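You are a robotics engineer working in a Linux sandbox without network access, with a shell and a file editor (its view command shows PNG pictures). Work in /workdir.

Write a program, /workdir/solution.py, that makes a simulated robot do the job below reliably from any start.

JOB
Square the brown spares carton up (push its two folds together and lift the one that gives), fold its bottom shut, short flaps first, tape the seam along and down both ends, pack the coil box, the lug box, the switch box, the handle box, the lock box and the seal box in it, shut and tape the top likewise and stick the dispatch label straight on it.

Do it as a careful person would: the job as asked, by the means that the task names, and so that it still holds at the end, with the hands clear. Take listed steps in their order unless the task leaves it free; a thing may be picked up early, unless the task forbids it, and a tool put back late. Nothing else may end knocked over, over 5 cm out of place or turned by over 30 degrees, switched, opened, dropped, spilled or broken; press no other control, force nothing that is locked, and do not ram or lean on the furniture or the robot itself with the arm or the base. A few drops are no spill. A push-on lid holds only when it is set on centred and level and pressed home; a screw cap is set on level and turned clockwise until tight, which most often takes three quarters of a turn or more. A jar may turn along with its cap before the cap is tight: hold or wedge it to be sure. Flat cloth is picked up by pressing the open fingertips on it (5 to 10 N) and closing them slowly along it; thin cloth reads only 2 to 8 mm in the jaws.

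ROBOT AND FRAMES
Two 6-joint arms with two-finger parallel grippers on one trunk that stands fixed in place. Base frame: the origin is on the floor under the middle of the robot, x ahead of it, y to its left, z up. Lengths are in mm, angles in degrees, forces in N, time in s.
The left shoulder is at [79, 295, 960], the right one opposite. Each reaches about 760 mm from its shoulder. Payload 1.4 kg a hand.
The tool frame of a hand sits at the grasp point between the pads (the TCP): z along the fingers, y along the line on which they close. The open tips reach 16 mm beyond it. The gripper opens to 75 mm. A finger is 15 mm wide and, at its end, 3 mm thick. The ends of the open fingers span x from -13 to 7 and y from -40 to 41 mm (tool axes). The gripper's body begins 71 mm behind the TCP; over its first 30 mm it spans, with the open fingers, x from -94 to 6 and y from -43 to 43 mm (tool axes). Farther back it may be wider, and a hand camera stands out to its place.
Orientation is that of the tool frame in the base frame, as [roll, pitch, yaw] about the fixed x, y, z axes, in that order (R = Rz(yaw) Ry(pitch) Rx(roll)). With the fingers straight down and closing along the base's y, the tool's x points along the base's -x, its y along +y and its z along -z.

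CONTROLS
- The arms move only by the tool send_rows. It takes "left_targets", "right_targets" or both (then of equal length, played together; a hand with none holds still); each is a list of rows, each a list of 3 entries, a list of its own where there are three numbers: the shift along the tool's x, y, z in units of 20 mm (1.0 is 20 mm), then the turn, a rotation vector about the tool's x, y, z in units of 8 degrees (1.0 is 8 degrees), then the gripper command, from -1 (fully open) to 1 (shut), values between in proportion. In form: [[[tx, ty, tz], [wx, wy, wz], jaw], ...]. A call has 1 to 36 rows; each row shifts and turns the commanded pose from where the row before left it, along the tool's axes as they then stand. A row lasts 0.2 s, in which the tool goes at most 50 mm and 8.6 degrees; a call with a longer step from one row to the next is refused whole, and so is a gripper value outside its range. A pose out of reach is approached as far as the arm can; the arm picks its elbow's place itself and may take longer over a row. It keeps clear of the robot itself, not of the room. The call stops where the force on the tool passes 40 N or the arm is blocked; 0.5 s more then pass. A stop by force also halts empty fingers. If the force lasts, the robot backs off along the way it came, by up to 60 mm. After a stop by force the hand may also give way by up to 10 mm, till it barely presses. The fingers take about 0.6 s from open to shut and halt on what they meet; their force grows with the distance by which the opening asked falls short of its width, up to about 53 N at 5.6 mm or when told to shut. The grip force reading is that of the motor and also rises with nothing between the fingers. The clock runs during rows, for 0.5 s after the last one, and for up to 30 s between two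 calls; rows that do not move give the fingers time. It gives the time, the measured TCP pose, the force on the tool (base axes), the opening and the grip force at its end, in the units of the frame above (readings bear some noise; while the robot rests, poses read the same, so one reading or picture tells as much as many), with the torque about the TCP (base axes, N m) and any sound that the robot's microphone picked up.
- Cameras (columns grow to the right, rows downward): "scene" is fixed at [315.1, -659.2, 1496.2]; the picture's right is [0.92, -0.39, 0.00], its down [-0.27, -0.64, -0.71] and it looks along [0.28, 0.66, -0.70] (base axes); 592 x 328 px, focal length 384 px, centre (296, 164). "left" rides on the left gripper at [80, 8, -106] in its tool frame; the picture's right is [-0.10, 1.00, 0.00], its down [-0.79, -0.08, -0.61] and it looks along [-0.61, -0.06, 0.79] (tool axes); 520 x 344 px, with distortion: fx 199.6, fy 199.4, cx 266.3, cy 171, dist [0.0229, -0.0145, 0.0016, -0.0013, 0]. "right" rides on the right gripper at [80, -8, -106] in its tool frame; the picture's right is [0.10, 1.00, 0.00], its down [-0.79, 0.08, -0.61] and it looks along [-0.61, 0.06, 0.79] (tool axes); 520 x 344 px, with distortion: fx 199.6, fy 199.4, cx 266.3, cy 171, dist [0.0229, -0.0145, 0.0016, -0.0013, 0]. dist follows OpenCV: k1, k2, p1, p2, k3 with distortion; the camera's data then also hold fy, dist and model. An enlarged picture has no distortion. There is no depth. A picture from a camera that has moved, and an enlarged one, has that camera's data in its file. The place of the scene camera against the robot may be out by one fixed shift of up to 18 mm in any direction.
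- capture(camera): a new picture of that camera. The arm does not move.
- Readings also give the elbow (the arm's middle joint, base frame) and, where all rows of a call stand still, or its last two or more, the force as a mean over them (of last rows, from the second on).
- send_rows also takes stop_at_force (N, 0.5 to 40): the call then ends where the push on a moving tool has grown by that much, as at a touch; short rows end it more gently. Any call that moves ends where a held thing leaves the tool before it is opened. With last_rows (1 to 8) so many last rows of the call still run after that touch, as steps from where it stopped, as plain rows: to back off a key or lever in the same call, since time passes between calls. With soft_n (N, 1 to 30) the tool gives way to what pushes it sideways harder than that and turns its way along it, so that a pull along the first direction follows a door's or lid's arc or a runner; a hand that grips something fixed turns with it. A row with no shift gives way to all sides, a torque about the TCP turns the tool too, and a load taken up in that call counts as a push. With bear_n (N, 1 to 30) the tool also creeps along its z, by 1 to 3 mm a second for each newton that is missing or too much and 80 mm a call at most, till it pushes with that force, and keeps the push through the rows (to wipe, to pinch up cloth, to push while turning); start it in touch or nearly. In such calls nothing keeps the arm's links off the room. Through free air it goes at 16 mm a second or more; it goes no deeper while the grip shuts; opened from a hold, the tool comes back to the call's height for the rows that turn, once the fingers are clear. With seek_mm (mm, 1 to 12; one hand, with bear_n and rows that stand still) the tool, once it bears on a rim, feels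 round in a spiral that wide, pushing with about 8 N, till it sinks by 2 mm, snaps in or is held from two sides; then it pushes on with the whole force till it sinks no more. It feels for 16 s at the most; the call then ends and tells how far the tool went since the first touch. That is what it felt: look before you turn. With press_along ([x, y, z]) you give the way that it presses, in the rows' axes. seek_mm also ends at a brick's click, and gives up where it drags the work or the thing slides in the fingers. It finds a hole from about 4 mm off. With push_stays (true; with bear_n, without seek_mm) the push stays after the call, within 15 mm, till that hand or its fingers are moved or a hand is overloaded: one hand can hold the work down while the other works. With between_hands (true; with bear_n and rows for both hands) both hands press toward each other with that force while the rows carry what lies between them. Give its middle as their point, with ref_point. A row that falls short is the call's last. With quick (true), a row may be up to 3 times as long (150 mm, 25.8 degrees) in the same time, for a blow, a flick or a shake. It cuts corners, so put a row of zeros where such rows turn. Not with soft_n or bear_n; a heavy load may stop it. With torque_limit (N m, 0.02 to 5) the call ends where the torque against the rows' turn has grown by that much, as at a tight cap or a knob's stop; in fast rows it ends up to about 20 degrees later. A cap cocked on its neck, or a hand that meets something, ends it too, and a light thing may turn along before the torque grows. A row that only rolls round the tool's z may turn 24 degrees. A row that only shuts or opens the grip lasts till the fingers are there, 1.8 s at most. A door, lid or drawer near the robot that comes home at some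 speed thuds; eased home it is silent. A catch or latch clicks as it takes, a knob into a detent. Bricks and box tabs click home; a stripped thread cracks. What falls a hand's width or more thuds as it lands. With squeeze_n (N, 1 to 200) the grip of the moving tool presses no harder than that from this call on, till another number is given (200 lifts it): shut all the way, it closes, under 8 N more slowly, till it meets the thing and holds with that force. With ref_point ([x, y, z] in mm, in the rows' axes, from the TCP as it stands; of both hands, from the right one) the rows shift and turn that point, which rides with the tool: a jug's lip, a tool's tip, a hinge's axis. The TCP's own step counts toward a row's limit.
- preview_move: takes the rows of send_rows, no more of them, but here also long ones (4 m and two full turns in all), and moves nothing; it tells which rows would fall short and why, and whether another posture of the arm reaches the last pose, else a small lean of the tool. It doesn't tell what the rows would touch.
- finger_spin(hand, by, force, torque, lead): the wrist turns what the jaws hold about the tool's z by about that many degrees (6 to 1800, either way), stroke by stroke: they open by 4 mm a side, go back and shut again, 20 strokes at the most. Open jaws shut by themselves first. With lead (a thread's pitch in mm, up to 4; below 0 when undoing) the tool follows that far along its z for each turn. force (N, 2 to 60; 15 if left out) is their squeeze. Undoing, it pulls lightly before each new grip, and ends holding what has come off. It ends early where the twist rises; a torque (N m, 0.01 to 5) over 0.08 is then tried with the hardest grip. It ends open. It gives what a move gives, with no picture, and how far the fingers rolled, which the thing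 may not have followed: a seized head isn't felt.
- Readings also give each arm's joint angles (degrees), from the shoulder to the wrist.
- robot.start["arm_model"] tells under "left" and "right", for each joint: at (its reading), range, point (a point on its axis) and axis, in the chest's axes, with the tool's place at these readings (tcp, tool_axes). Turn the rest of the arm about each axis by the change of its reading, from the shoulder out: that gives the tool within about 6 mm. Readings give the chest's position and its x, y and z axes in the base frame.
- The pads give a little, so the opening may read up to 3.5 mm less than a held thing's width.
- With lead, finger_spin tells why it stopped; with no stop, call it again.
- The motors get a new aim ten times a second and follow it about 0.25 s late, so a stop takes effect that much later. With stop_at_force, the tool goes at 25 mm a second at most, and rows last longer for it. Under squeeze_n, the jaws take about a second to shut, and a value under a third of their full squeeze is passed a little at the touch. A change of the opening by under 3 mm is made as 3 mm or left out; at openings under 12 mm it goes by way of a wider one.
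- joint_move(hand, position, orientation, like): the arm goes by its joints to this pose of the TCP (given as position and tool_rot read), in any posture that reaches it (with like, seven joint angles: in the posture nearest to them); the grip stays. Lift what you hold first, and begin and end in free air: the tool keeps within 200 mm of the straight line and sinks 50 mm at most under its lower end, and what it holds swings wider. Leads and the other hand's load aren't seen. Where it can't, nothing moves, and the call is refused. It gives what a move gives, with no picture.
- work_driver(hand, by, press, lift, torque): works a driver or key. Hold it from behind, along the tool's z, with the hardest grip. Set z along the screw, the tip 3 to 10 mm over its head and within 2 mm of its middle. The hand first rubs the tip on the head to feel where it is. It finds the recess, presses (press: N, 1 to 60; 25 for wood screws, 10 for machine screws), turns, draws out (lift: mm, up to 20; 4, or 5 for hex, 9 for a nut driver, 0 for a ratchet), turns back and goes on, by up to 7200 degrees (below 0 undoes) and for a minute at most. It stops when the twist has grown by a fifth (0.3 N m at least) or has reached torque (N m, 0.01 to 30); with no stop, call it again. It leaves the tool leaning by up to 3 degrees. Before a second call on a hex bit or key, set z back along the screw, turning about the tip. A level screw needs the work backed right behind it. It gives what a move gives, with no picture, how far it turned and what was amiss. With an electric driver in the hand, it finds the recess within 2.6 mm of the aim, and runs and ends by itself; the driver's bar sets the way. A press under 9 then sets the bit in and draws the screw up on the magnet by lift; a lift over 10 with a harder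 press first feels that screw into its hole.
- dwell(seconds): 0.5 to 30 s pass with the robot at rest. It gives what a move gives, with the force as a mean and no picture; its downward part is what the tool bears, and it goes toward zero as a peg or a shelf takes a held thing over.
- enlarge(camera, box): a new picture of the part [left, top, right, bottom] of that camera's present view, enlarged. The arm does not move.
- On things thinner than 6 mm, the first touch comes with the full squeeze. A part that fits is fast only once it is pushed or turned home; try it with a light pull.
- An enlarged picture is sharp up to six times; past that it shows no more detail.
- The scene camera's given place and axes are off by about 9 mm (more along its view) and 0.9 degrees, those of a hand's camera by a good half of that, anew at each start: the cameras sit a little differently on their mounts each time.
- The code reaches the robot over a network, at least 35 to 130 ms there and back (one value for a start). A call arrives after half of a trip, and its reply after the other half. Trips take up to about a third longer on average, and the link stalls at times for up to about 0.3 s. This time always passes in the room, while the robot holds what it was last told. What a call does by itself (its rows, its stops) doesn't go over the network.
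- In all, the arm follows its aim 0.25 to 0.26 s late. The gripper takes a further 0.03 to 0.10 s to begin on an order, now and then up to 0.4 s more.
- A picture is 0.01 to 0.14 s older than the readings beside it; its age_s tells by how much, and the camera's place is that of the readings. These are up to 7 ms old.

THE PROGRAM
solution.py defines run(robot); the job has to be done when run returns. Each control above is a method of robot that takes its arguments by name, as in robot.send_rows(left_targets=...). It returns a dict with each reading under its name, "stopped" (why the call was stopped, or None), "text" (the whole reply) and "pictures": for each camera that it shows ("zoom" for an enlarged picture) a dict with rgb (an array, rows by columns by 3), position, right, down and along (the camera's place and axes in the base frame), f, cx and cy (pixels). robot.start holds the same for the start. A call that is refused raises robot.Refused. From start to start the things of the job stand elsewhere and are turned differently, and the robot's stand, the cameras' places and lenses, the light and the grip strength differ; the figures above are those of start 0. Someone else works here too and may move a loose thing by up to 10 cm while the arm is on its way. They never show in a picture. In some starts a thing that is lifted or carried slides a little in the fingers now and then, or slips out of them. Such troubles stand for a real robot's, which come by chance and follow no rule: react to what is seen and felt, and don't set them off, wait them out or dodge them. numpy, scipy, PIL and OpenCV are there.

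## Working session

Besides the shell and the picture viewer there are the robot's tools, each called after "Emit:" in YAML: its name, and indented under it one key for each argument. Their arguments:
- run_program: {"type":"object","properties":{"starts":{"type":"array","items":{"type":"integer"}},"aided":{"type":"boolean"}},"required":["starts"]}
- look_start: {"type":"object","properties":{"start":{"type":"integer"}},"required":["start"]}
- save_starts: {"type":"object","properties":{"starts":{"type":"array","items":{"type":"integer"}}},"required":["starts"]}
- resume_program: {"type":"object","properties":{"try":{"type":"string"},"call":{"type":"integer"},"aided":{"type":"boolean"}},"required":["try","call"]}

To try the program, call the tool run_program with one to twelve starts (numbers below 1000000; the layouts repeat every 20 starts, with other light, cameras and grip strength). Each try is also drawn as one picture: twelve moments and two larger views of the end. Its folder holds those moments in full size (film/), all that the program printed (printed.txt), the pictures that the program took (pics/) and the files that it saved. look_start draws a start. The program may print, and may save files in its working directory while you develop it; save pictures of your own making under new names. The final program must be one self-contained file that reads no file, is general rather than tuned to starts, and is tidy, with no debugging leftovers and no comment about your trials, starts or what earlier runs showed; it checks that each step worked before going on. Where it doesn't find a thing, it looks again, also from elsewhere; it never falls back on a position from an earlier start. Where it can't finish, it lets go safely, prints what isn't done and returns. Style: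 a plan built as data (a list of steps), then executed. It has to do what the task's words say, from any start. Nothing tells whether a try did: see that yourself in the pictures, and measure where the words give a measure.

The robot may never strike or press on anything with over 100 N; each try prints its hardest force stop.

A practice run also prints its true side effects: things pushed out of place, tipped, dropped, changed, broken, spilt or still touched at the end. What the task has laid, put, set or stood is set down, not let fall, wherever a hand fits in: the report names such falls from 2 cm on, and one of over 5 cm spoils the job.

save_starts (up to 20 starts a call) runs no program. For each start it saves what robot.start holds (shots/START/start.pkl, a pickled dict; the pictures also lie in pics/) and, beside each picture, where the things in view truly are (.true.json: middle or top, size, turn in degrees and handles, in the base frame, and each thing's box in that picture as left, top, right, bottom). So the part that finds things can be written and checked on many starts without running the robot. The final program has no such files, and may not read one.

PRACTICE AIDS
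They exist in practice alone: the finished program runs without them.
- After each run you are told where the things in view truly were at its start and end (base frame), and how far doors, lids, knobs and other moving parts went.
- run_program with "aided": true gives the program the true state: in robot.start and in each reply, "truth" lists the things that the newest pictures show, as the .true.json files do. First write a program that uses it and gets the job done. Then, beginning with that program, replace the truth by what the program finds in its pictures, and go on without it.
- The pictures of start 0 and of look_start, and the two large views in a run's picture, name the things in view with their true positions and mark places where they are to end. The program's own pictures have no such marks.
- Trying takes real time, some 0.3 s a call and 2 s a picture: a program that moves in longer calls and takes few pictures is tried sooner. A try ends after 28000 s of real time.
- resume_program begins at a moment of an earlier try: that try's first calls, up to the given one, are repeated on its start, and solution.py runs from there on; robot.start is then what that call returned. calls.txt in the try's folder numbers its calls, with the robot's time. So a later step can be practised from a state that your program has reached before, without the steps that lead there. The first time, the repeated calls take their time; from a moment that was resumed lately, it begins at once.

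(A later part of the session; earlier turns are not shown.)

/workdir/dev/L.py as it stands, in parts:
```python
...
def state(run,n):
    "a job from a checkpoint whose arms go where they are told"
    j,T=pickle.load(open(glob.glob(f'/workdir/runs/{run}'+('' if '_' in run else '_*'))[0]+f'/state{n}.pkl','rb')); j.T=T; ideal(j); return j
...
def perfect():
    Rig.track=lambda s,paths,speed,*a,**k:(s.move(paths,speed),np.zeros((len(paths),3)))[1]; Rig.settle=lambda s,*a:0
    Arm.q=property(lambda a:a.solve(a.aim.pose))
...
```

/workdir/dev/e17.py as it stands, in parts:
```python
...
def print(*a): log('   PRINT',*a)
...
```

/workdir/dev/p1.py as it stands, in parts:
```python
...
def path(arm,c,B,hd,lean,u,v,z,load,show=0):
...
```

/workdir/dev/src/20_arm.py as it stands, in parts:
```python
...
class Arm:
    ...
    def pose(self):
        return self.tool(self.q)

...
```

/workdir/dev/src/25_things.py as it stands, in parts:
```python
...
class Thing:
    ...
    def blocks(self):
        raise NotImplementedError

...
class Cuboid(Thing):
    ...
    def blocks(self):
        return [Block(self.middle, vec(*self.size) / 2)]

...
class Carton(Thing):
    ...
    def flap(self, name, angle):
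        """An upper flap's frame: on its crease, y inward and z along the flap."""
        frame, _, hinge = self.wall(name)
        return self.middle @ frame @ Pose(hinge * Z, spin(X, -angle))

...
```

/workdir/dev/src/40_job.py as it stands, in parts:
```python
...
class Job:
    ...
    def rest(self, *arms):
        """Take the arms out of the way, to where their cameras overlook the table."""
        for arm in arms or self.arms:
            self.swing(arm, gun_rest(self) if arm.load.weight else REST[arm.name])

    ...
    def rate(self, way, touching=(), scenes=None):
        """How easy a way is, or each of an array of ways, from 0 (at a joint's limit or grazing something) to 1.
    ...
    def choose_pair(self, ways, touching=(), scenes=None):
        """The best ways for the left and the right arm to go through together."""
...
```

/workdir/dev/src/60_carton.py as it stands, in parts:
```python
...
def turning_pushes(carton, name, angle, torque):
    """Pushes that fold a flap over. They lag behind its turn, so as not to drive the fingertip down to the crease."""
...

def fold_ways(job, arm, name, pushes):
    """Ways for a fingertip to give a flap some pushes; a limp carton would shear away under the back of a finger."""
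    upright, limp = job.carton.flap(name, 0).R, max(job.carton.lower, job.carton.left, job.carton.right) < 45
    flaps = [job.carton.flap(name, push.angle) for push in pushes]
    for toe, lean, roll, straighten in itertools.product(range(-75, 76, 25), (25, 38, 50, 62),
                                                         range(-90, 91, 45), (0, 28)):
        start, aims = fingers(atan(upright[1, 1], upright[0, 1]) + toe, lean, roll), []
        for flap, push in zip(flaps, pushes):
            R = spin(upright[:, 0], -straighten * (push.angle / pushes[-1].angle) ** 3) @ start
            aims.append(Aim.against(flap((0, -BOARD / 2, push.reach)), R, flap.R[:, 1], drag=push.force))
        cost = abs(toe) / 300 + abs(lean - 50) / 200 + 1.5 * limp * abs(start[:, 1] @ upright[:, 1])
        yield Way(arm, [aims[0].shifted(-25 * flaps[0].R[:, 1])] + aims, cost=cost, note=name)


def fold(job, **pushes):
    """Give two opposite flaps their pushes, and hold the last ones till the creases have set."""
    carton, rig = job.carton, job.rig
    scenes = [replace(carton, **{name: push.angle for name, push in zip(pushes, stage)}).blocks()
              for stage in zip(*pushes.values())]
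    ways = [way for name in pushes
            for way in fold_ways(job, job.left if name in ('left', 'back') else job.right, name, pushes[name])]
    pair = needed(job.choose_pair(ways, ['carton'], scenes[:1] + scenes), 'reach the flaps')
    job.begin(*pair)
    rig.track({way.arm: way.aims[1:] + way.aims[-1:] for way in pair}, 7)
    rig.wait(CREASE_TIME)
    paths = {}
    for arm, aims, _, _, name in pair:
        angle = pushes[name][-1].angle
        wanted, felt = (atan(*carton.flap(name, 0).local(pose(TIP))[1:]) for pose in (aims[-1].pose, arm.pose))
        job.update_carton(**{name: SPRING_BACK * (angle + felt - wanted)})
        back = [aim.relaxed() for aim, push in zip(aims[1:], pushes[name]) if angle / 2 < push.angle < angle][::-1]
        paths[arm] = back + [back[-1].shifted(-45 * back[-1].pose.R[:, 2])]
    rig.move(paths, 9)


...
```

```bash
cd /workdir/dev; cat src/40_job.py; cat L.py | head -120; cat y_.py | head -50; cat feas.py
```

```text
# --------------------------------------------------------------------------------------------------- workplace

# Joint angles of the right arm; the left one mirrors them.
SURVEY = np.array([(-25, 10, 90, 80, 0, 0), (-35, 42, 55, 78, 10, 70), (-15, 22, 95, 45, 45, 95),
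                   (0, -15, 125, 20, 15, 40), (10, 45, 45, 82, -5, 5), (25, 40, 60, 65, -35, -80),
                   (15, 10, 120, 0, -35, -100), (20, -20, 100, 70, 0, 0)])
ASIDE = vec(-25, -25, 100, 70, 0, 0)
BODY = [Block.between((-300, -420, 0), (170, 420, 890)),    # the trunk
        Block.between((-300, -70, 0), (15, 70, 2000))]      # the mast
REST = {'left': vec(-20, -20, 100, 70, 0, 0), 'right': vec(6, -35, 102, 84, 0, -22)}


def rests(arm):
    return arm.is_at(Aim(arm.tool(REST[arm.name])))


def gun_rest(job):
    """Where the right hand waits with the tape gun, which hangs well over the table there."""
    point = vec(max(382, job.edge + 115), -525, 1033)
    return Pose(point, spin(Z, bearing(job.right, point)) @ spin(Y, 105))


def mirrored(arm, q):
    return q * vec(-arm.side, 1, 1, 1, -arm.side, -arm.side)


class Way(NamedTuple):
    """One of the ways in which an arm could go through a manoeuvre."""
    arm: Arm
    aims: list
    gap: float = 0.0
    cost: float = 0.0
    note: object = None

    def joints(self):
        return self.arm.solve(Pose(*map(np.array, zip(*(aim.pose for aim in self.aims)))))

    def is_allowed(self):
        """Whether the poses to be commanded, which lie beyond the aims that push, also keep off the robot's body."""
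        commands = (self.arm.command_for(aim) for aim in self.aims if aim.force.any())
        return all(clearance(self.arm.balls(self.arm.solve(pose), self.gap, Load()), BODY) > -5 for pose in commands)


class Job:
    """The robot and all that it knows about its workplace."""

    def __init__(self, robot):
        self.rig = Rig(robot)
        self.left, self.right = self.arms = self.rig.arms
        self.cameras = Cameras(self.rig)
        self.edge, self.left_end, self.right_end = 200.0, 2000.0, -2000.0
        self.things = {}     # what stands on the table, by name
        self.packed = {}     # the boxes in the carton, by their places in its frame
        self.stations = {}   # where the carton is worked on
        self.gun_place = self.held_gun = self.held_label = None
        self.rubbed = False
        self.strokes = 0     # how often the present stretch of tape has been rolled on
        self.last_turn = 0   # which way the flat carton was turned last
        self.wall_bend = 140 # how far the walls are bent in order to come back square
        self.attempt = 0     # how often the present step has failed

    @property
    def carton(self):
        return self.things['carton']

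    @property
    def carton_weight(self):
        return 1 + 1.1 * len(self.packed)

    def update_carton(self, **changes):
        self.things['carton'] = replace(self.carton, **changes)

    @property
    def table(self):
        return Block.between((self.edge - 10, -2000, 0), (2000, 2000, TABLE if self.things else TABLE + 90))

    def obstacles(self, *but):
        wall = Block.between((0, self.right_end - 200, 0), (2000, self.right_end, 2000))
        things = [thing for name, thing in self.things.items() if name not in but]
        return [wall, *BODY] + [block for thing in things for block in thing.blocks()]

    def swing(self, arm, goal):
        """Go through free air to a pose or to joint angles; a resting arm makes way."""
        goal, other = arm.solve(goal) if isinstance(goal, Pose) else goal, self.rig.other(arm)
        blocks = self.obstacles() + [self.table]
        if rests(other) and separation(arm.balls(goal), other.balls(other.q)) < 90:
            self.rig.swing(other, mirrored(other, ASIDE), blocks)
        self.rig.swing(arm, goal, blocks)

    def rest(self, *arms):
        """Take the arms out of the way, to where their cameras overlook the table."""
        for arm in arms or self.arms:
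            self.swing(arm, gun_rest(self) if arm.load.weight else REST[arm.name])

    def look(self, thing, margin=60, cameras=None):
        """Close-ups of a thing and its surroundings from the scene's camera (None) and the hands'."""
        points, margin = np.concatenate(thing.solids()), vec(margin, margin, 0)
        around = Block.between(points.min(axis=0) - margin, points.max(axis=0) + margin)
        views = [self.cameras.close_up(camera, around) for camera in cameras or (None, *self.arms)]
        if not any(views):
            raise Trouble('no camera faces the work')
        return [view for view in views if view]

    def look_at_load(self, arm, thing):
        """Close-ups of what a hand carries, which is otherwise masked along with the arm."""
        load, arm.load = arm.load, arm.load._replace(balls=())
        try:
            return self.look(thing, 25, (None, self.right))
        finally:
            arm.load = load

    def peer_at(self, point, normal, seed):
        """Take a hand's camera, by a short way, to where it has a clear view of a spot on a surface."""
        choices, chance = [], np.random.default_rng(seed)
        for arm, other in [*itertools.permutations(self.arms)] * 30:
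            q = chance.uniform(JOINT_LOW + 10, JOINT_HIGH - 10, (10000, 6))
            camera = arm.tool(q) @ arm.mount
            sight = point - camera.p
            local = (sight[:, None] @ camera.R)[:, 0]
            facing = (abs(local[:, :2]) + 65 < local[:, 2:] * (1.25, 0.85)).all(axis=1) & (unit(sight) @ normal < -0.5)
            facing &= abs(norm(sight) - 290) < 130
            balls, others = arm.balls(q[facing]), other.balls(other.q)
            line = np.linspace(camera.p[facing] + 45 * unit(sight[facing]), point, 20, axis=1)
            beam = np.insert(line, 3, np.linspace(8, 45, 20), axis=-1)
            room = np.min([separation(beam, balls), separation(beam, others), separation(balls, others) - 90,
                           arm.elbow_room(balls) - 30, clearance(balls, self.obstacles() + [self.table]) - 30], axis=0)
            choices += [(norm(each - arm.q), arm, each) for each in q[facing][room > 0]]
        _, arm, q = needed(min(choices, key=lambda choice: choice[0], default=None), 'get a clear view')
        self.swing(arm, q)
        return arm

    def rate(self, way, touching=(), scenes=None):
        """How easy a way is, or each of an array of ways, from 0 (at a joint's limit or grazing something) to 1.

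        The fingers may touch the table and the things named in `touching`, but the rest of the arm may not.
        Where these things move, `scenes` gives their blocks for each aim.
        """
        q = way.joints()
        ease = np.minimum((way.arm.margin(q).min(axis=0) - 3) / 10, 1)
        if np.all(ease < 0):
            return ease
        balls = way.arm.balls(q, way.gap)
        body = way.arm.balls(q, way.gap, Load())[..., FINGER_ENDS:, :]
        room = [*clearance(balls, self.obstacles(*touching)) - 3, *clearance(body, [self.table])]
        if scenes is not None:
            room += [clearance(part, blocks) for part, blocks in zip(body, scenes)]
        else:
            room += [clearance(body, self.things[name].blocks()).min(axis=0) for name in touching]
        return np.minimum(ease, np.min(room, axis=0) / 15)

    def merit(self, ways, touching=()):
        """The ease less the cost of the best of some ways."""
        rated = ((self.rate(way, touching), way.cost) for way in ways)
        return max((ease - cost for ease, cost in rated if ease > 0), default=-99)

    def choose(self, ways, touching=(), scenes=None):
        """The best of some ways, while the other arm stays where it is."""
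        best, best_score = None, -np.inf
        for way in sorted(ways, key=lambda way: way.cost):
            if 1 - way.cost <= best_score:
                break
            ease, other = self.rate(way, touching, scenes), self.rig.other(way.arm)
            if ease > 0 and not rests(other):
                ease = min(ease, apart(way.arm.balls(way.joints(), way.gap), other.balls(other.q)))
            if ease > 0 and ease - way.cost > best_score and way.is_allowed():
                best, best_score = way, ease - way.cost
        return best

    def choose_pair(self, ways, touching=(), scenes=None):
        """The best ways for the left and the right arm to go through together."""
        rated = sorted(((self.rate(way, touching, scenes), way) for way in ways),
                       key=lambda pair: pair[1].cost - pair[0])
        sides = [list(itertools.islice(((ease, way, arm.balls(way.joints(), way.gap)) for ease, way in rated
                                        if way.arm is arm and ease > 0 and way.is_allowed()), 30)) for arm in self.arms]
        best, best_score = None, -np.inf
        for (ease_a, a, balls_a), (ease_b, b, balls_b) in itertools.product(*sides):
            eases = ease_a, ease_b, apart(balls_a, balls_b)
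            score = min(eases) + sum(eases) / 3 - a.cost - b.cost
            if min(eases) > 0 and score > best_score:
                best, best_score = (a, b), score
        return best

    def begin(self, *ways):
        """Go through free air to the ways' first aims."""
        for way in ways:
            if not way.arm.load.balls:
                way.arm.gap = way.gap
            self.swing(way.arm, way.aims[0].pose)
        self.rig.settle(*(way.arm for way in ways))

    def follow(self, ways, first, last=None, speed=12):
        """Go through a part of the ways' aims, given as for a slice."""
        self.rig.move({way.arm: way.aims[first:last] for way in ways}, speed)


def apart(balls, others):
    """How well two arms keep out of each other's way, up to 1."""
    return min((separation(balls, others).min() - 15) / 30, 1)


def needed(found, what):
    if found is None:
        raise Trouble(f'there is no way to {what}')
    return found


def bearing(arm, point):
    """The heading from an arm's base to a point."""
    return atan(point[1] - arm.base[1], point[0] - arm.base[0])


def lookouts(job):
    """The postures of the survey, varied a little after a failure."""
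    scatter = np.random.default_rng(job.attempt).normal(0, min(2 * job.attempt, 5), SURVEY.shape)
    return np.clip(SURVEY + scatter, JOINT_LOW + 5, JOINT_HIGH - 5)


def survey(job):
    """Look around, calibrate arms and cameras, and find everything."""
    views, job.things = [], {}
    for arm in job.arms:
        arm.gap = 0
        for q in lookouts(job):
            job.swing(arm, mirrored(arm, q))
            views.append(job.cameras.take(arm))
    views.append(job.cameras.take())
    size = np.tile(views[-1].shape[::-1], 2)
    views += [job.cameras.take(box=vec(x, y, x + 0.45, y + 0.45) * size) for x in (0.15, 0.5) for y in (0.1, 0.5)]
    calibration = Calibration(job.cameras, views)
    calibration.refine((0.12, 0.08, 0.05, 0.03, 0.02, 0.012, 0.008, 0.006, 0.005, 0.005))
    job.cameras.find_casts(views)
    if calibration.refine((0.02, 0.012, 0.008, 0.005, 0.005, 0.005), find_flat_carton(views)) > 0.002:
        raise Trouble('the pictures do not agree with each other')
    job.edge, job.left_end, job.right_end = find_table(views)
    feeder, label = find_feeder(views, job.edge)
    job.things = {'carton': find_flat_carton(views), 'card': find_card(views, job.edge), 'gun': find_gun(views),
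                  'feeder': feeder, 'label': label}
    job.gun_place = job.things['gun']
    note_boxes(job, views)
    lay_out(job)


def lay_out(job):
    job.stations = {station: choose_station(job, station) for station in STATIONS}


def all_found(job):
    return all(name in job.things for name in BOXES)


import glob,pickle,json,sys,os,time
exec(compile(''.join(open(f).read() for f in sorted(glob.glob('/workdir/dev/src/*.py'))),'src','exec'))
np.set_printoptions(precision=1,suppress=True,linewidth=170)
def I(v): return '('+','.join('%d'%round(x) for x in v)+')'
def loadviews(run): return pickle.load(open(glob.glob(f'/workdir/runs/{run}'+('' if '_' in run else '_*'))[0]+'/views.pkl','rb'))
def mont(ims,cols,sc=1,out='/workdir/pics/m.png'):
    ims=[cv2.resize(i,None,fx=sc,fy=sc,interpolation=cv2.INTER_AREA if sc<1 else cv2.INTER_CUBIC) for i in ims]; ims=[i if i.ndim==3 else np.dstack([i]*3) for i in ims]
    H=max(i.shape[0] for i in ims);W=max(i.shape[1] for i in ims); M=np.zeros(((len(ims)+cols-1)//cols*H,cols*W,3),np.uint8)
    for k,i in enumerate(ims): M[k//cols*H:k//cols*H+i.shape[0],k%cols*W:k%cols*W+i.shape[1]]=i
    cv2.imwrite(out,M[:,:,::-1])
EDG=[(a,b) for a in range(8) for b in range(a) if bin(a^b).count('1')==1]
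def draw(v,blocks,k=1,col=(255,0,0),im=None):
    im=cv2.resize(v.rgb,None,fx=k,fy=k,interpolation=cv2.INTER_CUBIC) if im is None else im
    for b in blocks:
        if (v.pose.local(b.corners())[:,2]<10).any(): continue
        P=(((v.project(b.corners())+.5)*k-.5)*16).round().astype(int)
        for i,j in EDG: cv2.line(im,tuple(map(int,P[i])),tuple(map(int,P[j])),col,1,cv2.LINE_AA,4)
    return im
def tblock(t): return Block(Pose(vec(*t['centre']),spin(Z,t['yaw'])),vec(*t['size'])/2)
log=print
exec(open('/workdir/dev/why.py').read()); WHY=1
def state(run,n):
    "a job from a checkpoint whose arms go where they are told"
    j,T=pickle.load(open(glob.glob(f'/workdir/runs/{run}'+('' if '_' in run else '_*'))[0]+f'/state{n}.pkl','rb')); j.T=T; ideal(j); return j
def ideal(j):
    def send(commands,**k):
        for a,p in commands.items(): a.command=a.reading=p[-1]
    j.rig.send=send; j.rig.wait=lambda s:0
    globals().update(see_carton=lambda job,*a,**k:(job.rest(),job.carton)[1], locate_box=lambda job,n:job.things[n])
def calls(run,a,b):
    for n,k,r,T in pickle.load(open(glob.glob(f'/workdir/runs/{run}'+('' if '_' in run else '_*'))[0]+'/log.pkl','rb')):
        if a<=n<=b and k in('send_rows','dwell'): print(n,r['t'],*[h[0]+I(r[h+'_position'])+I(r[h+'_ft_force']) for h in('left','right')],T.get('carton',{}).get('centre'),r.get('heard',''))
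def ideal_gun(j):
    def grasp(job,way): job.begin(way); job.rig.move({job.right:way.aims[1:2]}); job.rig.grip(job.right,0); del job.things['gun']; job.right.load=gun_load(way.note[0].inverse()); job.rig.move({job.right:way.aims[:1]})
    globals().update(locate_gun=lambda job:job.things['gun'],pick_gun=grasp); j.rig.opening=lambda a:25
def dry(j,a,b=None):
    ideal_gun(j); globals().update(see_held_gun=lambda job:0)
    for k,s in list(enumerate(PLAN))[a:b]:
        if WHY: print(k,s.name)
        j.rest(); carry_out(j,s)
def ideal_boxes(j):
    op={}
    def grip(a,gap,squeeze=200):
        a.gap=gap; w=gap
        if squeeze==BOX_SQUEEZE:
            b=min((j.things[n] for n in BOXES if n in j.things),key=lambda b:norm(b.middle.p-a.aim.pose.p)); w=b.size[int(abs(a.aim.pose.R[:,1]@b.foot.R[:,1])>.7)]
        elif gap==0: w=25
        op[a]=w; return w
    j.rig.grip=grip; j.rig.opening=lambda a:op.get(a,25)
    j.cameras.take=lambda *a,**k:None; globals().update(box_evidence=lambda *a:type('E',(),{'support':lambda s,b:1})(),log=lambda *a:print(*a) if WHY else 0)
def dry(j,a,b=None):
    ideal_gun(j); ideal_boxes(j); globals().update(see_held_gun=lambda job:0)
    for k,s in list(enumerate(PLAN))[a:b]:
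        j.k=k
        if WHY: print(k,s.name)
        j.rest(); carry_out(j,s)
def perfect():
    Rig.track=lambda s,paths,speed,*a,**k:(s.move(paths,speed),np.zeros((len(paths),3)))[1]; Rig.settle=lambda s,*a:0
    Arm.q=property(lambda a:a.solve(a.aim.pose))
import __main__ as _L; sys.modules['L']=_L
def flaps(run,a,b):
    for n,k,r,T in alllog(run):
        if a<=n<=b and k in('send_rows','dwell'):
            s=' '.join('%s=%.1f'%(''.join(w[0] for w in k.split()[:2]),t['now']) for k,t in sorted(T.items()) if 'now' in t and abs(t['now'])>=1 and k not in('back wall','right wall'))
            c=T.get('carton'); print(n,*[h[0]+I(r[h+'_position'])+I(r[h+'_ft_force']) for h in('left','right')],s,(I(c['centre']),round(c['yaw']),round(c['tilt'])) if c else '')
def replies(run): return {n:(r,T) for n,k,r,T in alllog(run)}
def plan_view(j,extra=(),pts=(),k=.8):
    im=np.full((int(650*k),int(1100*k),3),255,np.uint8); P=lambda p:np.int32(np.stack([(400-p[...,1])*k,(850-p[...,0])*k],-1))
    cv2.line(im,tuple(map(int,P(vec(j.edge,400)))),tuple(map(int,P(vec(j.edge,-700)))),(0,0,0))
    for t,c in [(t,(0,0,0)) for t in j.things.values()]+list(extra):
        for b in t.blocks(): cv2.polylines(im,[cv2.convexHull(P(b.corners()))],True,c,1)
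    for p in pts: cv2.circle(im,tuple(map(int,P(p))),3,(255,0,255),-1)
    return im

def loadviews(run,a=0,b=9999):
    V=[]
    for f in sorted(glob.glob(f'/workdir/runs/{run}/v*.pkl')):
        if f[-8:-4].isdigit() and (int(f[-8:-4])<a or V and V[-1].n>=b): continue
        W,T,j=pickle.load(open(f,'rb')); V+=[v for v in W if a<=v.n<=b]
    for v in V: v.rgb=cv2.imdecode(v.rgb,1); v.free=cv2.imdecode(v.free,0)>0; v.balance({getattr(k,'name',0):g for k,g in j.cameras.gains.items()}.get(getattr(v.arm,'name',0),1))
    return V,T,j
def roller(run):
    "true roller axis in the true carton's frame, by call"
    C=None; out={}
    for n,k,r,T in alllog(run):
        if 'carton' in T: C=T['carton']
        if k=='send_rows' and 'blue tape gun' in T and C and T['blue tape gun'].get('handles'):
            g=T['blue tape gun']; yaw=-35+wrap(C['yaw']+35,180); R=spin(Z,yaw); c=vec(*C['centre']); c=c+76.75*R[:,1]*(1 if c[2]>830 else -1)
            F=Pose(c,R); m=F.local(vec(*g['centre'])); d=unit(F.local(vec(*g['handles'][0]))-m); a=atan(-17.5,-93.4)-atan(-50.5,141.5); u=unit(np.cross(Y,d))
            out[n]=(m+150.2*(cos(a)*d+sin(a)*u),r['right_ft_force'])
    return out
def steps(run):
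    import re
    return [(int(a),b,int(c)) for a,b,c in re.findall(r'== (\d+) (.*) #(\d+)',open(f'/workdir/runs/{run}/log.txt').read())]
def alllog(run): return [e for f in sorted(glob.glob(f'/workdir/runs/{run}/l*.pkl')) for e in pickle.load(open(f,'rb'))]
def gunlog(run,a,b):
    for n,k,r,T in alllog(run):
        if a<=n<=b and k=='send_rows':
            g=T.get('blue tape gun'); P=Pose(vec(*r['right_position']),Rotation.from_euler('xyz',r['right_tool_rot'],degrees=True).as_matrix())
            print(n,r['t'],I(r['right_position']),I(r['right_ft_force']),r['right_finger_gap'],r['right_finger_force'],(I(g['centre']),I(P.local(vec(*g['centre']))),g['yaw'],g['tilt']) if g else '',r.get('heard') or '')
def boxlog(run,name,a,b,h='left'):
    for n,k,r,T in alllog(run):
        if a<=n<=b and k=='send_rows':
            g=T.get(name+' box'); P=Pose(vec(*r[h+'_position']),Rotation.from_euler('xyz',r[h+'_tool_rot'],degrees=True).as_matrix())
            print(n,r['t'],I(r[h+'_position']),I(r[h+'_ft_force']),r[h+'_finger_gap'],r[h+'_finger_force'],(I(g['centre']),I(P.local(vec(*g['centre']))),g['yaw'],g['tilt']) if g else '',r.get('heard') or '')
Job.last_turn=0
Job.strokes=0
from ed import *
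sub('''    """Ways for a fingertip to give a flap some pushes."""
''','''    """Ways for a fingertip to give a flap some pushes; a limp carton would shear away under the back of a finger."""
''')
sub('''        yield Way(arm, [aims[0].shifted(-25 * flaps[0].R[:, 1])] + aims,
                  cost=abs(toe) / 300 + abs(lean - 50) / 200, note=name)
''','''        cost = abs(toe) / 300 + abs(lean - 50) / 200 + 1.5 * limp * abs(start[:, 1] @ upright[:, 1])
        yield Way(arm, [aims[0].shifted(-25 * flaps[0].R[:, 1])] + aims, cost=cost, note=name)
''')
sub('''    upright = job.carton.flap(name, 0).R
''','''    upright, limp = job.carton.flap(name, 0).R, max(job.carton.lower, job.carton.left, job.carton.right) < 45
''')
exec(open('/workdir/dev/lay.py').read())
import traceback
L.WHY=0; E={}; perfect()
def rec(f):
    def g(j,ways,touching=(),scenes=None):
        r=f(j,ways,touching,scenes)
        if r is not None:
            ws=[r] if isinstance(r,Way) else r; e=min(j.rate(w,touching,scenes) for w in ws)
            if len(ws)==2: e=min(e,apart(*[w.arm.balls(w.joints(),w.gap) for w in ws]))
            E[j.k]=min(E.get(j.k,1),e)
        return r
    return g
Job.choose=rec(Job.choose); Job.choose_pair=rec(Job.choose_pair)
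MOVES=[]
_mb=L.move_box
def mb(j,n): MOVES.append(n[:2]); _mb(j,n)
L.move_box=mb
def whole(j,a=1,b=len(PLAN),skip=()):
    E.clear(); MOVES.clear(); t=time.time(); L.find_feeder=lambda *a:(j.things['feeder'],j.things['label']); j.look=lambda *a,**k:[]; msg=''
    try:
        for k in range(a,b):
            if k in skip: continue
            if PLAN[k].act is lay_label:
                j.k=k; j.begin(needed(j.choose(laying_ways(j), ['carton'], []), 'bring label')); lay_label(j)
            else: dry(j,k,k+1)
            if k==2: dry(j,2,3)
            if k==1 and boxes_in_the_way(j): dry(j,1,2); msg+='again '+str(boxes_in_the_way(j))
    except Trouble as e: msg+='FAIL %d %s %s'%(j.k,e,[f.name for f in traceback.extract_tb(e.__traceback__)][2:])
    return ' '.join('%d:%.2f'%(k,e) for k,e in E.items() if e<.3)+' '+','.join(MOVES)+' '+msg+' %ds'%(time.time()-t)
if __name__=='__main__':
    for s in (map(int,sys.argv[1:]) if sys.argv[1:] else range(20)):
        j=mkjob(s); print(s,*[n[:2]+I((c.x,c.y)) for n,c in j.stations.items() if c!=STATIONS[n][0]],whole(j),flush=True)
```

```bash
cd /workdir/dev; cat > x_.py <<'EOF'
exec(open('L.py').read())
WHY=0
import inspect
perfect()
src=''.join(open(f).read() for f in sorted(glob.glob('/workdir/dev/src/*.py')))
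a=src.index('def fold_ways'); b=src.index('def fold(')
base=src[a:b]
runs=sorted(glob.glob('/workdir/runs/101_*'))+sorted(glob.glob('/workdir/runs/100_*'))
run=os.path.basename(runs[int(sys.argv[1])])
out=run
for term in ('0','1.5 * limp * abs(start[:, 1] @ upright[:, 1])','1.5 * limp * (start[:, 1] @ upright[:, 1])**2'):
    exec(base.replace('1.5 * limp * abs(start[:, 1] @ upright[:, 1])',term))
    j=state(run,7); j.rest()
    carton=j.carton
    pushes={name: turning_pushes(carton, name, 146, 0.27) for name in ('left', 'right')}
    scenes = [replace(carton, **{name: push.angle for name, push in zip(pushes, stage)}).blocks() for stage in zip(*pushes.values())]
    ways = [way for name in pushes for way in fold_ways(j, j.left if name in ('left', 'back') else j.right, name, pushes[name])]
    pair=j.choose_pair(ways, ['carton'], scenes[:1] + scenes)
    out+=' |'
    for w in pair or ():
        out+=' e%.2f n%.2f'%(j.rate(w,['carton'],scenes[:1]+scenes),abs(w.aims[1].pose.R[:,1]@carton.flap(w.note,0).R[:,1]))
print(out)
EOF
nproc; for i in 0 1 2 3 4 5 6 7 8 9 10 11; do OMP_NUM_THREADS=1 python3 x_.py $i & done; wait
```

```text
2Traceback (most recent call last):
  File "/workdir/dev/x_.py", line 13, in <module>
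    j=state(run,7); j.rest()
  File "<string>", line 24, in state
FileNotFoundError: [Errno 2] No such file or directory: '/workdir/runs/101_start106/state7.pkl'
Traceback (most recent call last):
  File "/workdir/dev/x_.py", line 13, in <module>
    j=state(run,7); j.rest()
  File "<string>", line 24, in state
FileNotFoundError: [Errno 2] No such file or directory: '/workdir/runs/100_start101/state7.pkl'
Traceback (most recent call last):
  File "/workdir/dev/x_.py", line 13, in <module>
    j=state(run,7); j.rest()
  File "<string>", line 24, in state
FileNotFoundError: [Errno 2] No such file or directory: '/workdir/runs/101_start94/state7.pkl'
Traceback (most recent call last):
  File "/workdir/dev/x_.py", line 13, in <module>
    j=state(run,7); j.rest()
  File "<string>", line 24, in state
FileNotFoundError: [Errno 2] No such file or directory: '/workdir/runs/101_start104/state7.pkl'
Traceback (most recent call last):
  File "/workdir/dev/x_.py", line 13, in <module>
    j=state(run,7); j.rest()
  File "<string>", line 24, in state
FileNotFoundError: [Errno 2] No such file or directory: '/workdir/runs/101_start107/state7.pkl'
Traceback (most recent call last):
  File "/workdir/dev/x_.py", line 13, in <module>
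    j=state(run,7); j.rest()
  File "<string>", line 24, in state
FileNotFoundError: [Errno 2] No such file or directory: '/workdir/runs/100_start103/state7.pkl'
Traceback (most recent call last):
  File "/workdir/dev/x_.py", line 13, in <module>
    j=state(run,7); j.rest()
  File "<string>", line 24, in state
FileNotFoundError: [Errno 2] No such file or directory: '/workdir/runs/101_start110/state7.pkl'
Traceback (most recent call last):
  File "/workdir/dev/x_.py", line 13, in <module>
    j=state(run,7); j.rest()
  File "<string>", line 24, in state
FileNotFoundError: [Errno 2] No such file or directory: '/workdir/runs/101_start112/state7.pkl'
Traceback (most recent call last):
  File "/workdir/dev/x_.py", line 13, in <module>
    j=state(run,7); j.rest()
  File "<string>", line 24, in state
FileNotFoundError: [Errno 2] No such file or directory: '/workdir/runs/100_start102/state7.pkl'
Traceback (most recent call last):
  File "/workdir/dev/x_.py", line 13, in <module>
    j=state(run,7); j.rest()
  File "<string>", line 24, in state
FileNotFoundError: [Errno 2] No such file or directory: '/workdir/runs/101_start115/state7.pkl'
Traceback (most recent call last):
  File "/workdir/dev/x_.py", line 13, in <module>
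    j=state(run,7); j.rest()
  File "<string>", line 24, in state
FileNotFoundError: [Errno 2] No such file or directory: '/workdir/runs/101_start102/state7.pkl'
Traceback (most recent call last):
  File "/workdir/dev/x_.py", line 13, in <module>
    j=state(run,7); j.rest()
  File "<string>", line 24, in state
FileNotFoundError: [Errno 2] No such file or directory: '/workdir/runs/101_start113/state7.pkl'
```

```bash
cd /workdir; ls runs/101_start94 | tr '\n' ' ' | cut -c1-900; echo; ls -d runs/*/state7.pkl | tail -20; df -h /workdir | tail -1; sed -n 1,80p dev/go.py
```

```text
calls.txt film film.png l0038.pkl l0079.pkl l0179.pkl l0218.pkl l0233.pkl l0248.pkl l0269.pkl l0282.pkl l0301.pkl l0320.pkl l0336.pkl l0374.pkl l0414.pkl l0417.pkl log.txt pics printed.txt solution.py state218.pkl state248.pkl state269.pkl state282.pkl state301.pkl state320.pkl state38.pkl v0038.pkl v0079.pkl v0179.pkl v0218.pkl v0233.pkl v0248.pkl v0269.pkl v0282.pkl v0301.pkl v0320.pkl v0374.pkl v0414.pkl v0417.pkl 

/dev/vda        252G   22G   60G  27% /
STOP=99
FROM=None
TRIES=9
def print(*a): log('   PRINT',*a)
def _logged(f,tag):
    def g(job,*a):
        t=time.process_time()
        if tag=='act': flush(job); log('==',job.step,PLAN[job.step].name,'AGAIN %d'%job.attempt if job.attempt else '','#%d'%job.rig.robot.n)
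        try: r=f(job,*a)
        except Exception as e: log('   EXC',tag,repr(e)[:150],'#%d'%job.rig.robot.n,[f.name for f in traceback.extract_tb(e.__traceback__) if len(f.name)>1]); raise
        if tag=='done' and 'carton' in job.things: report(job)
        if tag=='done' and not r: log('   NOT OK')
        return r
    return g
def experiment(job):
    job.step=getattr(job,'step',0) if FROM is None else FROM; t0=time.time()
    while job.step<min(STOP,len(PLAN)):
        s=PLAN[job.step]
        if not perform(job,s._replace(act=_logged(s.act,'act'),done=_logged(s.done,'done'),tries=min(TRIES,s.tries))): _print('FAILED',job.step,s.name); log('FAILED'); return
        job.step+=1
        if job.step in DROPS: drop(job)
        checkpoint(job)
    log('FINISHED real %d s'%(time.time()-t0))
DROPS=()
def drop(job):
    rng=np.random.default_rng(job.rig.robot.n); rig=job.rig; a=job.right
    def bad(commands,**k):
        P=commands[a]; k=rng.choice([i for i,p in enumerate(P) if -440<p.p[1]<-320]); rows=[]
        for i,pose in enumerate(P[:k+2]):
            step,a.command=a.command.inverse()@pose,pose
            rows.append([(step.p/20).tolist(),(to_rotvec(step.R)/8).tolist(),1 if i<k else -1])
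        rig.note(rig.robot.send_rows(right_targets=rows+[[[0,0,0],[0,0,0],-1]]*3)); rig.reset(a); rig.wait(1); log('   !! DROPPED',I(a.reading.p))
    try:
        way=job.choose(rolling_ways(job,STRETCHES[rng.choice(['right end','right half'])]),['carton']); out=rng.random()<.5
        if not out: job.begin(way)
        rig.send=bad
        try: job.swing(a,way.aims[0].pose) if out else job.rest(a)
        finally: del rig.send
        rig.grip(a,0); recover(job)
    except Exception as e: log('   EXC drop',repr(e))
_lg=locate_gun
def locate_gun(job):
    g=_lg(job); t=TRUTH['blue tape gun']; log('   gun',I((g.x,g.y,g.yaw,g.roll,g.rise)),'err',I(job.G(t['centre'])-g.middle((-37.5,-9.5,0))),'#%d'%job.rig.robot.n); return g
BOXDROPS=0
_put=put_box; _dropped=set()
def put_box(job,way,tolerance=np.inf):
    rig=job.rig; a=way.arm; rng=np.random.default_rng(rig.robot.n)
    if not BOXDROPS or job.step in _dropped: return _put(job,way,tolerance)
    def bad(commands,**k):
        if a not in commands: return Rig.send(rig,commands,**k)
        del rig.send; P=commands[a][:30]
        over=[i for i,p in enumerate(P) if any(norm((p.p-t.foot.p)[:2])<45 for n,t in job.things.items() if n in BOXES)]
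        if not over and tolerance>99: return rig.send(commands,**k)
        outside=[i for i,p in enumerate(P) if (abs(job.carton.foot.local(p.p)[:2])>(115,80)).any()]
        k=rng.choice(over or outside); rows=[]; _dropped.add(job.step)
        for i,pose in enumerate(P[:k+1]):
            step,a.command=a.command.inverse()@pose,pose
            rows.append([(step.p/20).tolist(),(to_rotvec(step.R)/8).tolist(),1 if i<k else -1])
        rig.note(rig.robot.send_rows(**{a.name+'_targets':rows+[[[0,0,0],[0,0,0],-1]]*3})); rig.reset(a); rig.wait(1); t=TRUTH[a.load.box.name+' box']
        log('   !! DROPPED',a.name,I(a.reading.p),'over'*bool(over),I(t['centre']),t['tilt']); rig.grip(a,0); rig.losses+=1; raise Trouble('dropped')
    rig.send=bad
    try: return _put(job,way,tolerance)
    finally: rig.__dict__.pop('send',None)ls: cannot access 'runs/*/state7.pkl': No such file or directory
```

```bash
cd /workdir/dev; sed -i 's/j=state(run,7); j.rest()/j=state(run,[c for k,_,c in steps(run) if k==7][0]); j.rest()/' x_.py; seq 0 11 | OMP_NUM_THREADS=1 xargs -P2 -n1 python3 x_.py 2>&1 | tail -20
```

```text
101_start102 | e0.86 n0.00 e0.57 n0.71 | e0.86 n0.00 e0.76 n0.42 | e0.86 n0.00 e0.76 n0.42
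101_start104 | e0.86 n0.00 e0.56 n0.71 | e0.86 n0.00 e0.15 n0.00 | e0.86 n0.00 e0.76 n0.42
101_start106 | e0.53 n0.71 e0.57 n0.71 | e0.24 n0.00 e0.94 n0.42 | e0.24 n0.00 e0.94 n0.42
101_start107 | e0.86 n0.00 e0.57 n0.71 | e0.86 n0.00 e0.13 n0.00 | e0.86 n0.00 e0.76 n0.42
101_start110 | e0.86 n0.00 e0.57 n0.71 | e0.86 n0.00 e0.76 n0.42 | e0.86 n0.00 e0.76 n0.42
101_start112 | e0.53 n0.71 e0.57 n0.71 | e0.24 n0.00 e0.77 n0.42 | e0.24 n0.00 e0.77 n0.42
101_start113 | e0.86 n0.00 e0.57 n0.71 | e0.86 n0.00 e0.76 n0.42 | e0.86 n0.00 e0.76 n0.42
101_start115 | e0.86 n0.00 e0.57 n0.71 | e0.86 n0.00 e0.05 n0.00 | e0.86 n0.00 e0.76 n0.42
101_start94 | e0.86 n0.00 e0.58 n0.71 | e0.86 n0.00 e0.76 n0.42 | e0.86 n0.00 e0.76 n0.42
100_start101 | e0.86 n0.00 e0.57 n0.71 | e0.86 n0.00 e0.28 n0.00 | e0.86 n0.00 e0.28 n0.00
100_start102 | e0.54 n0.71 e0.56 n0.71 | e0.24 n0.00 e0.43 n0.42 | e0.24 n0.00 e0.43 n0.42
100_start103 | e0.86 n0.00 e0.56 n0.71 | e0.86 n0.00 e0.76 n0.42 | e0.86 n0.00 e0.76 n0.42
```

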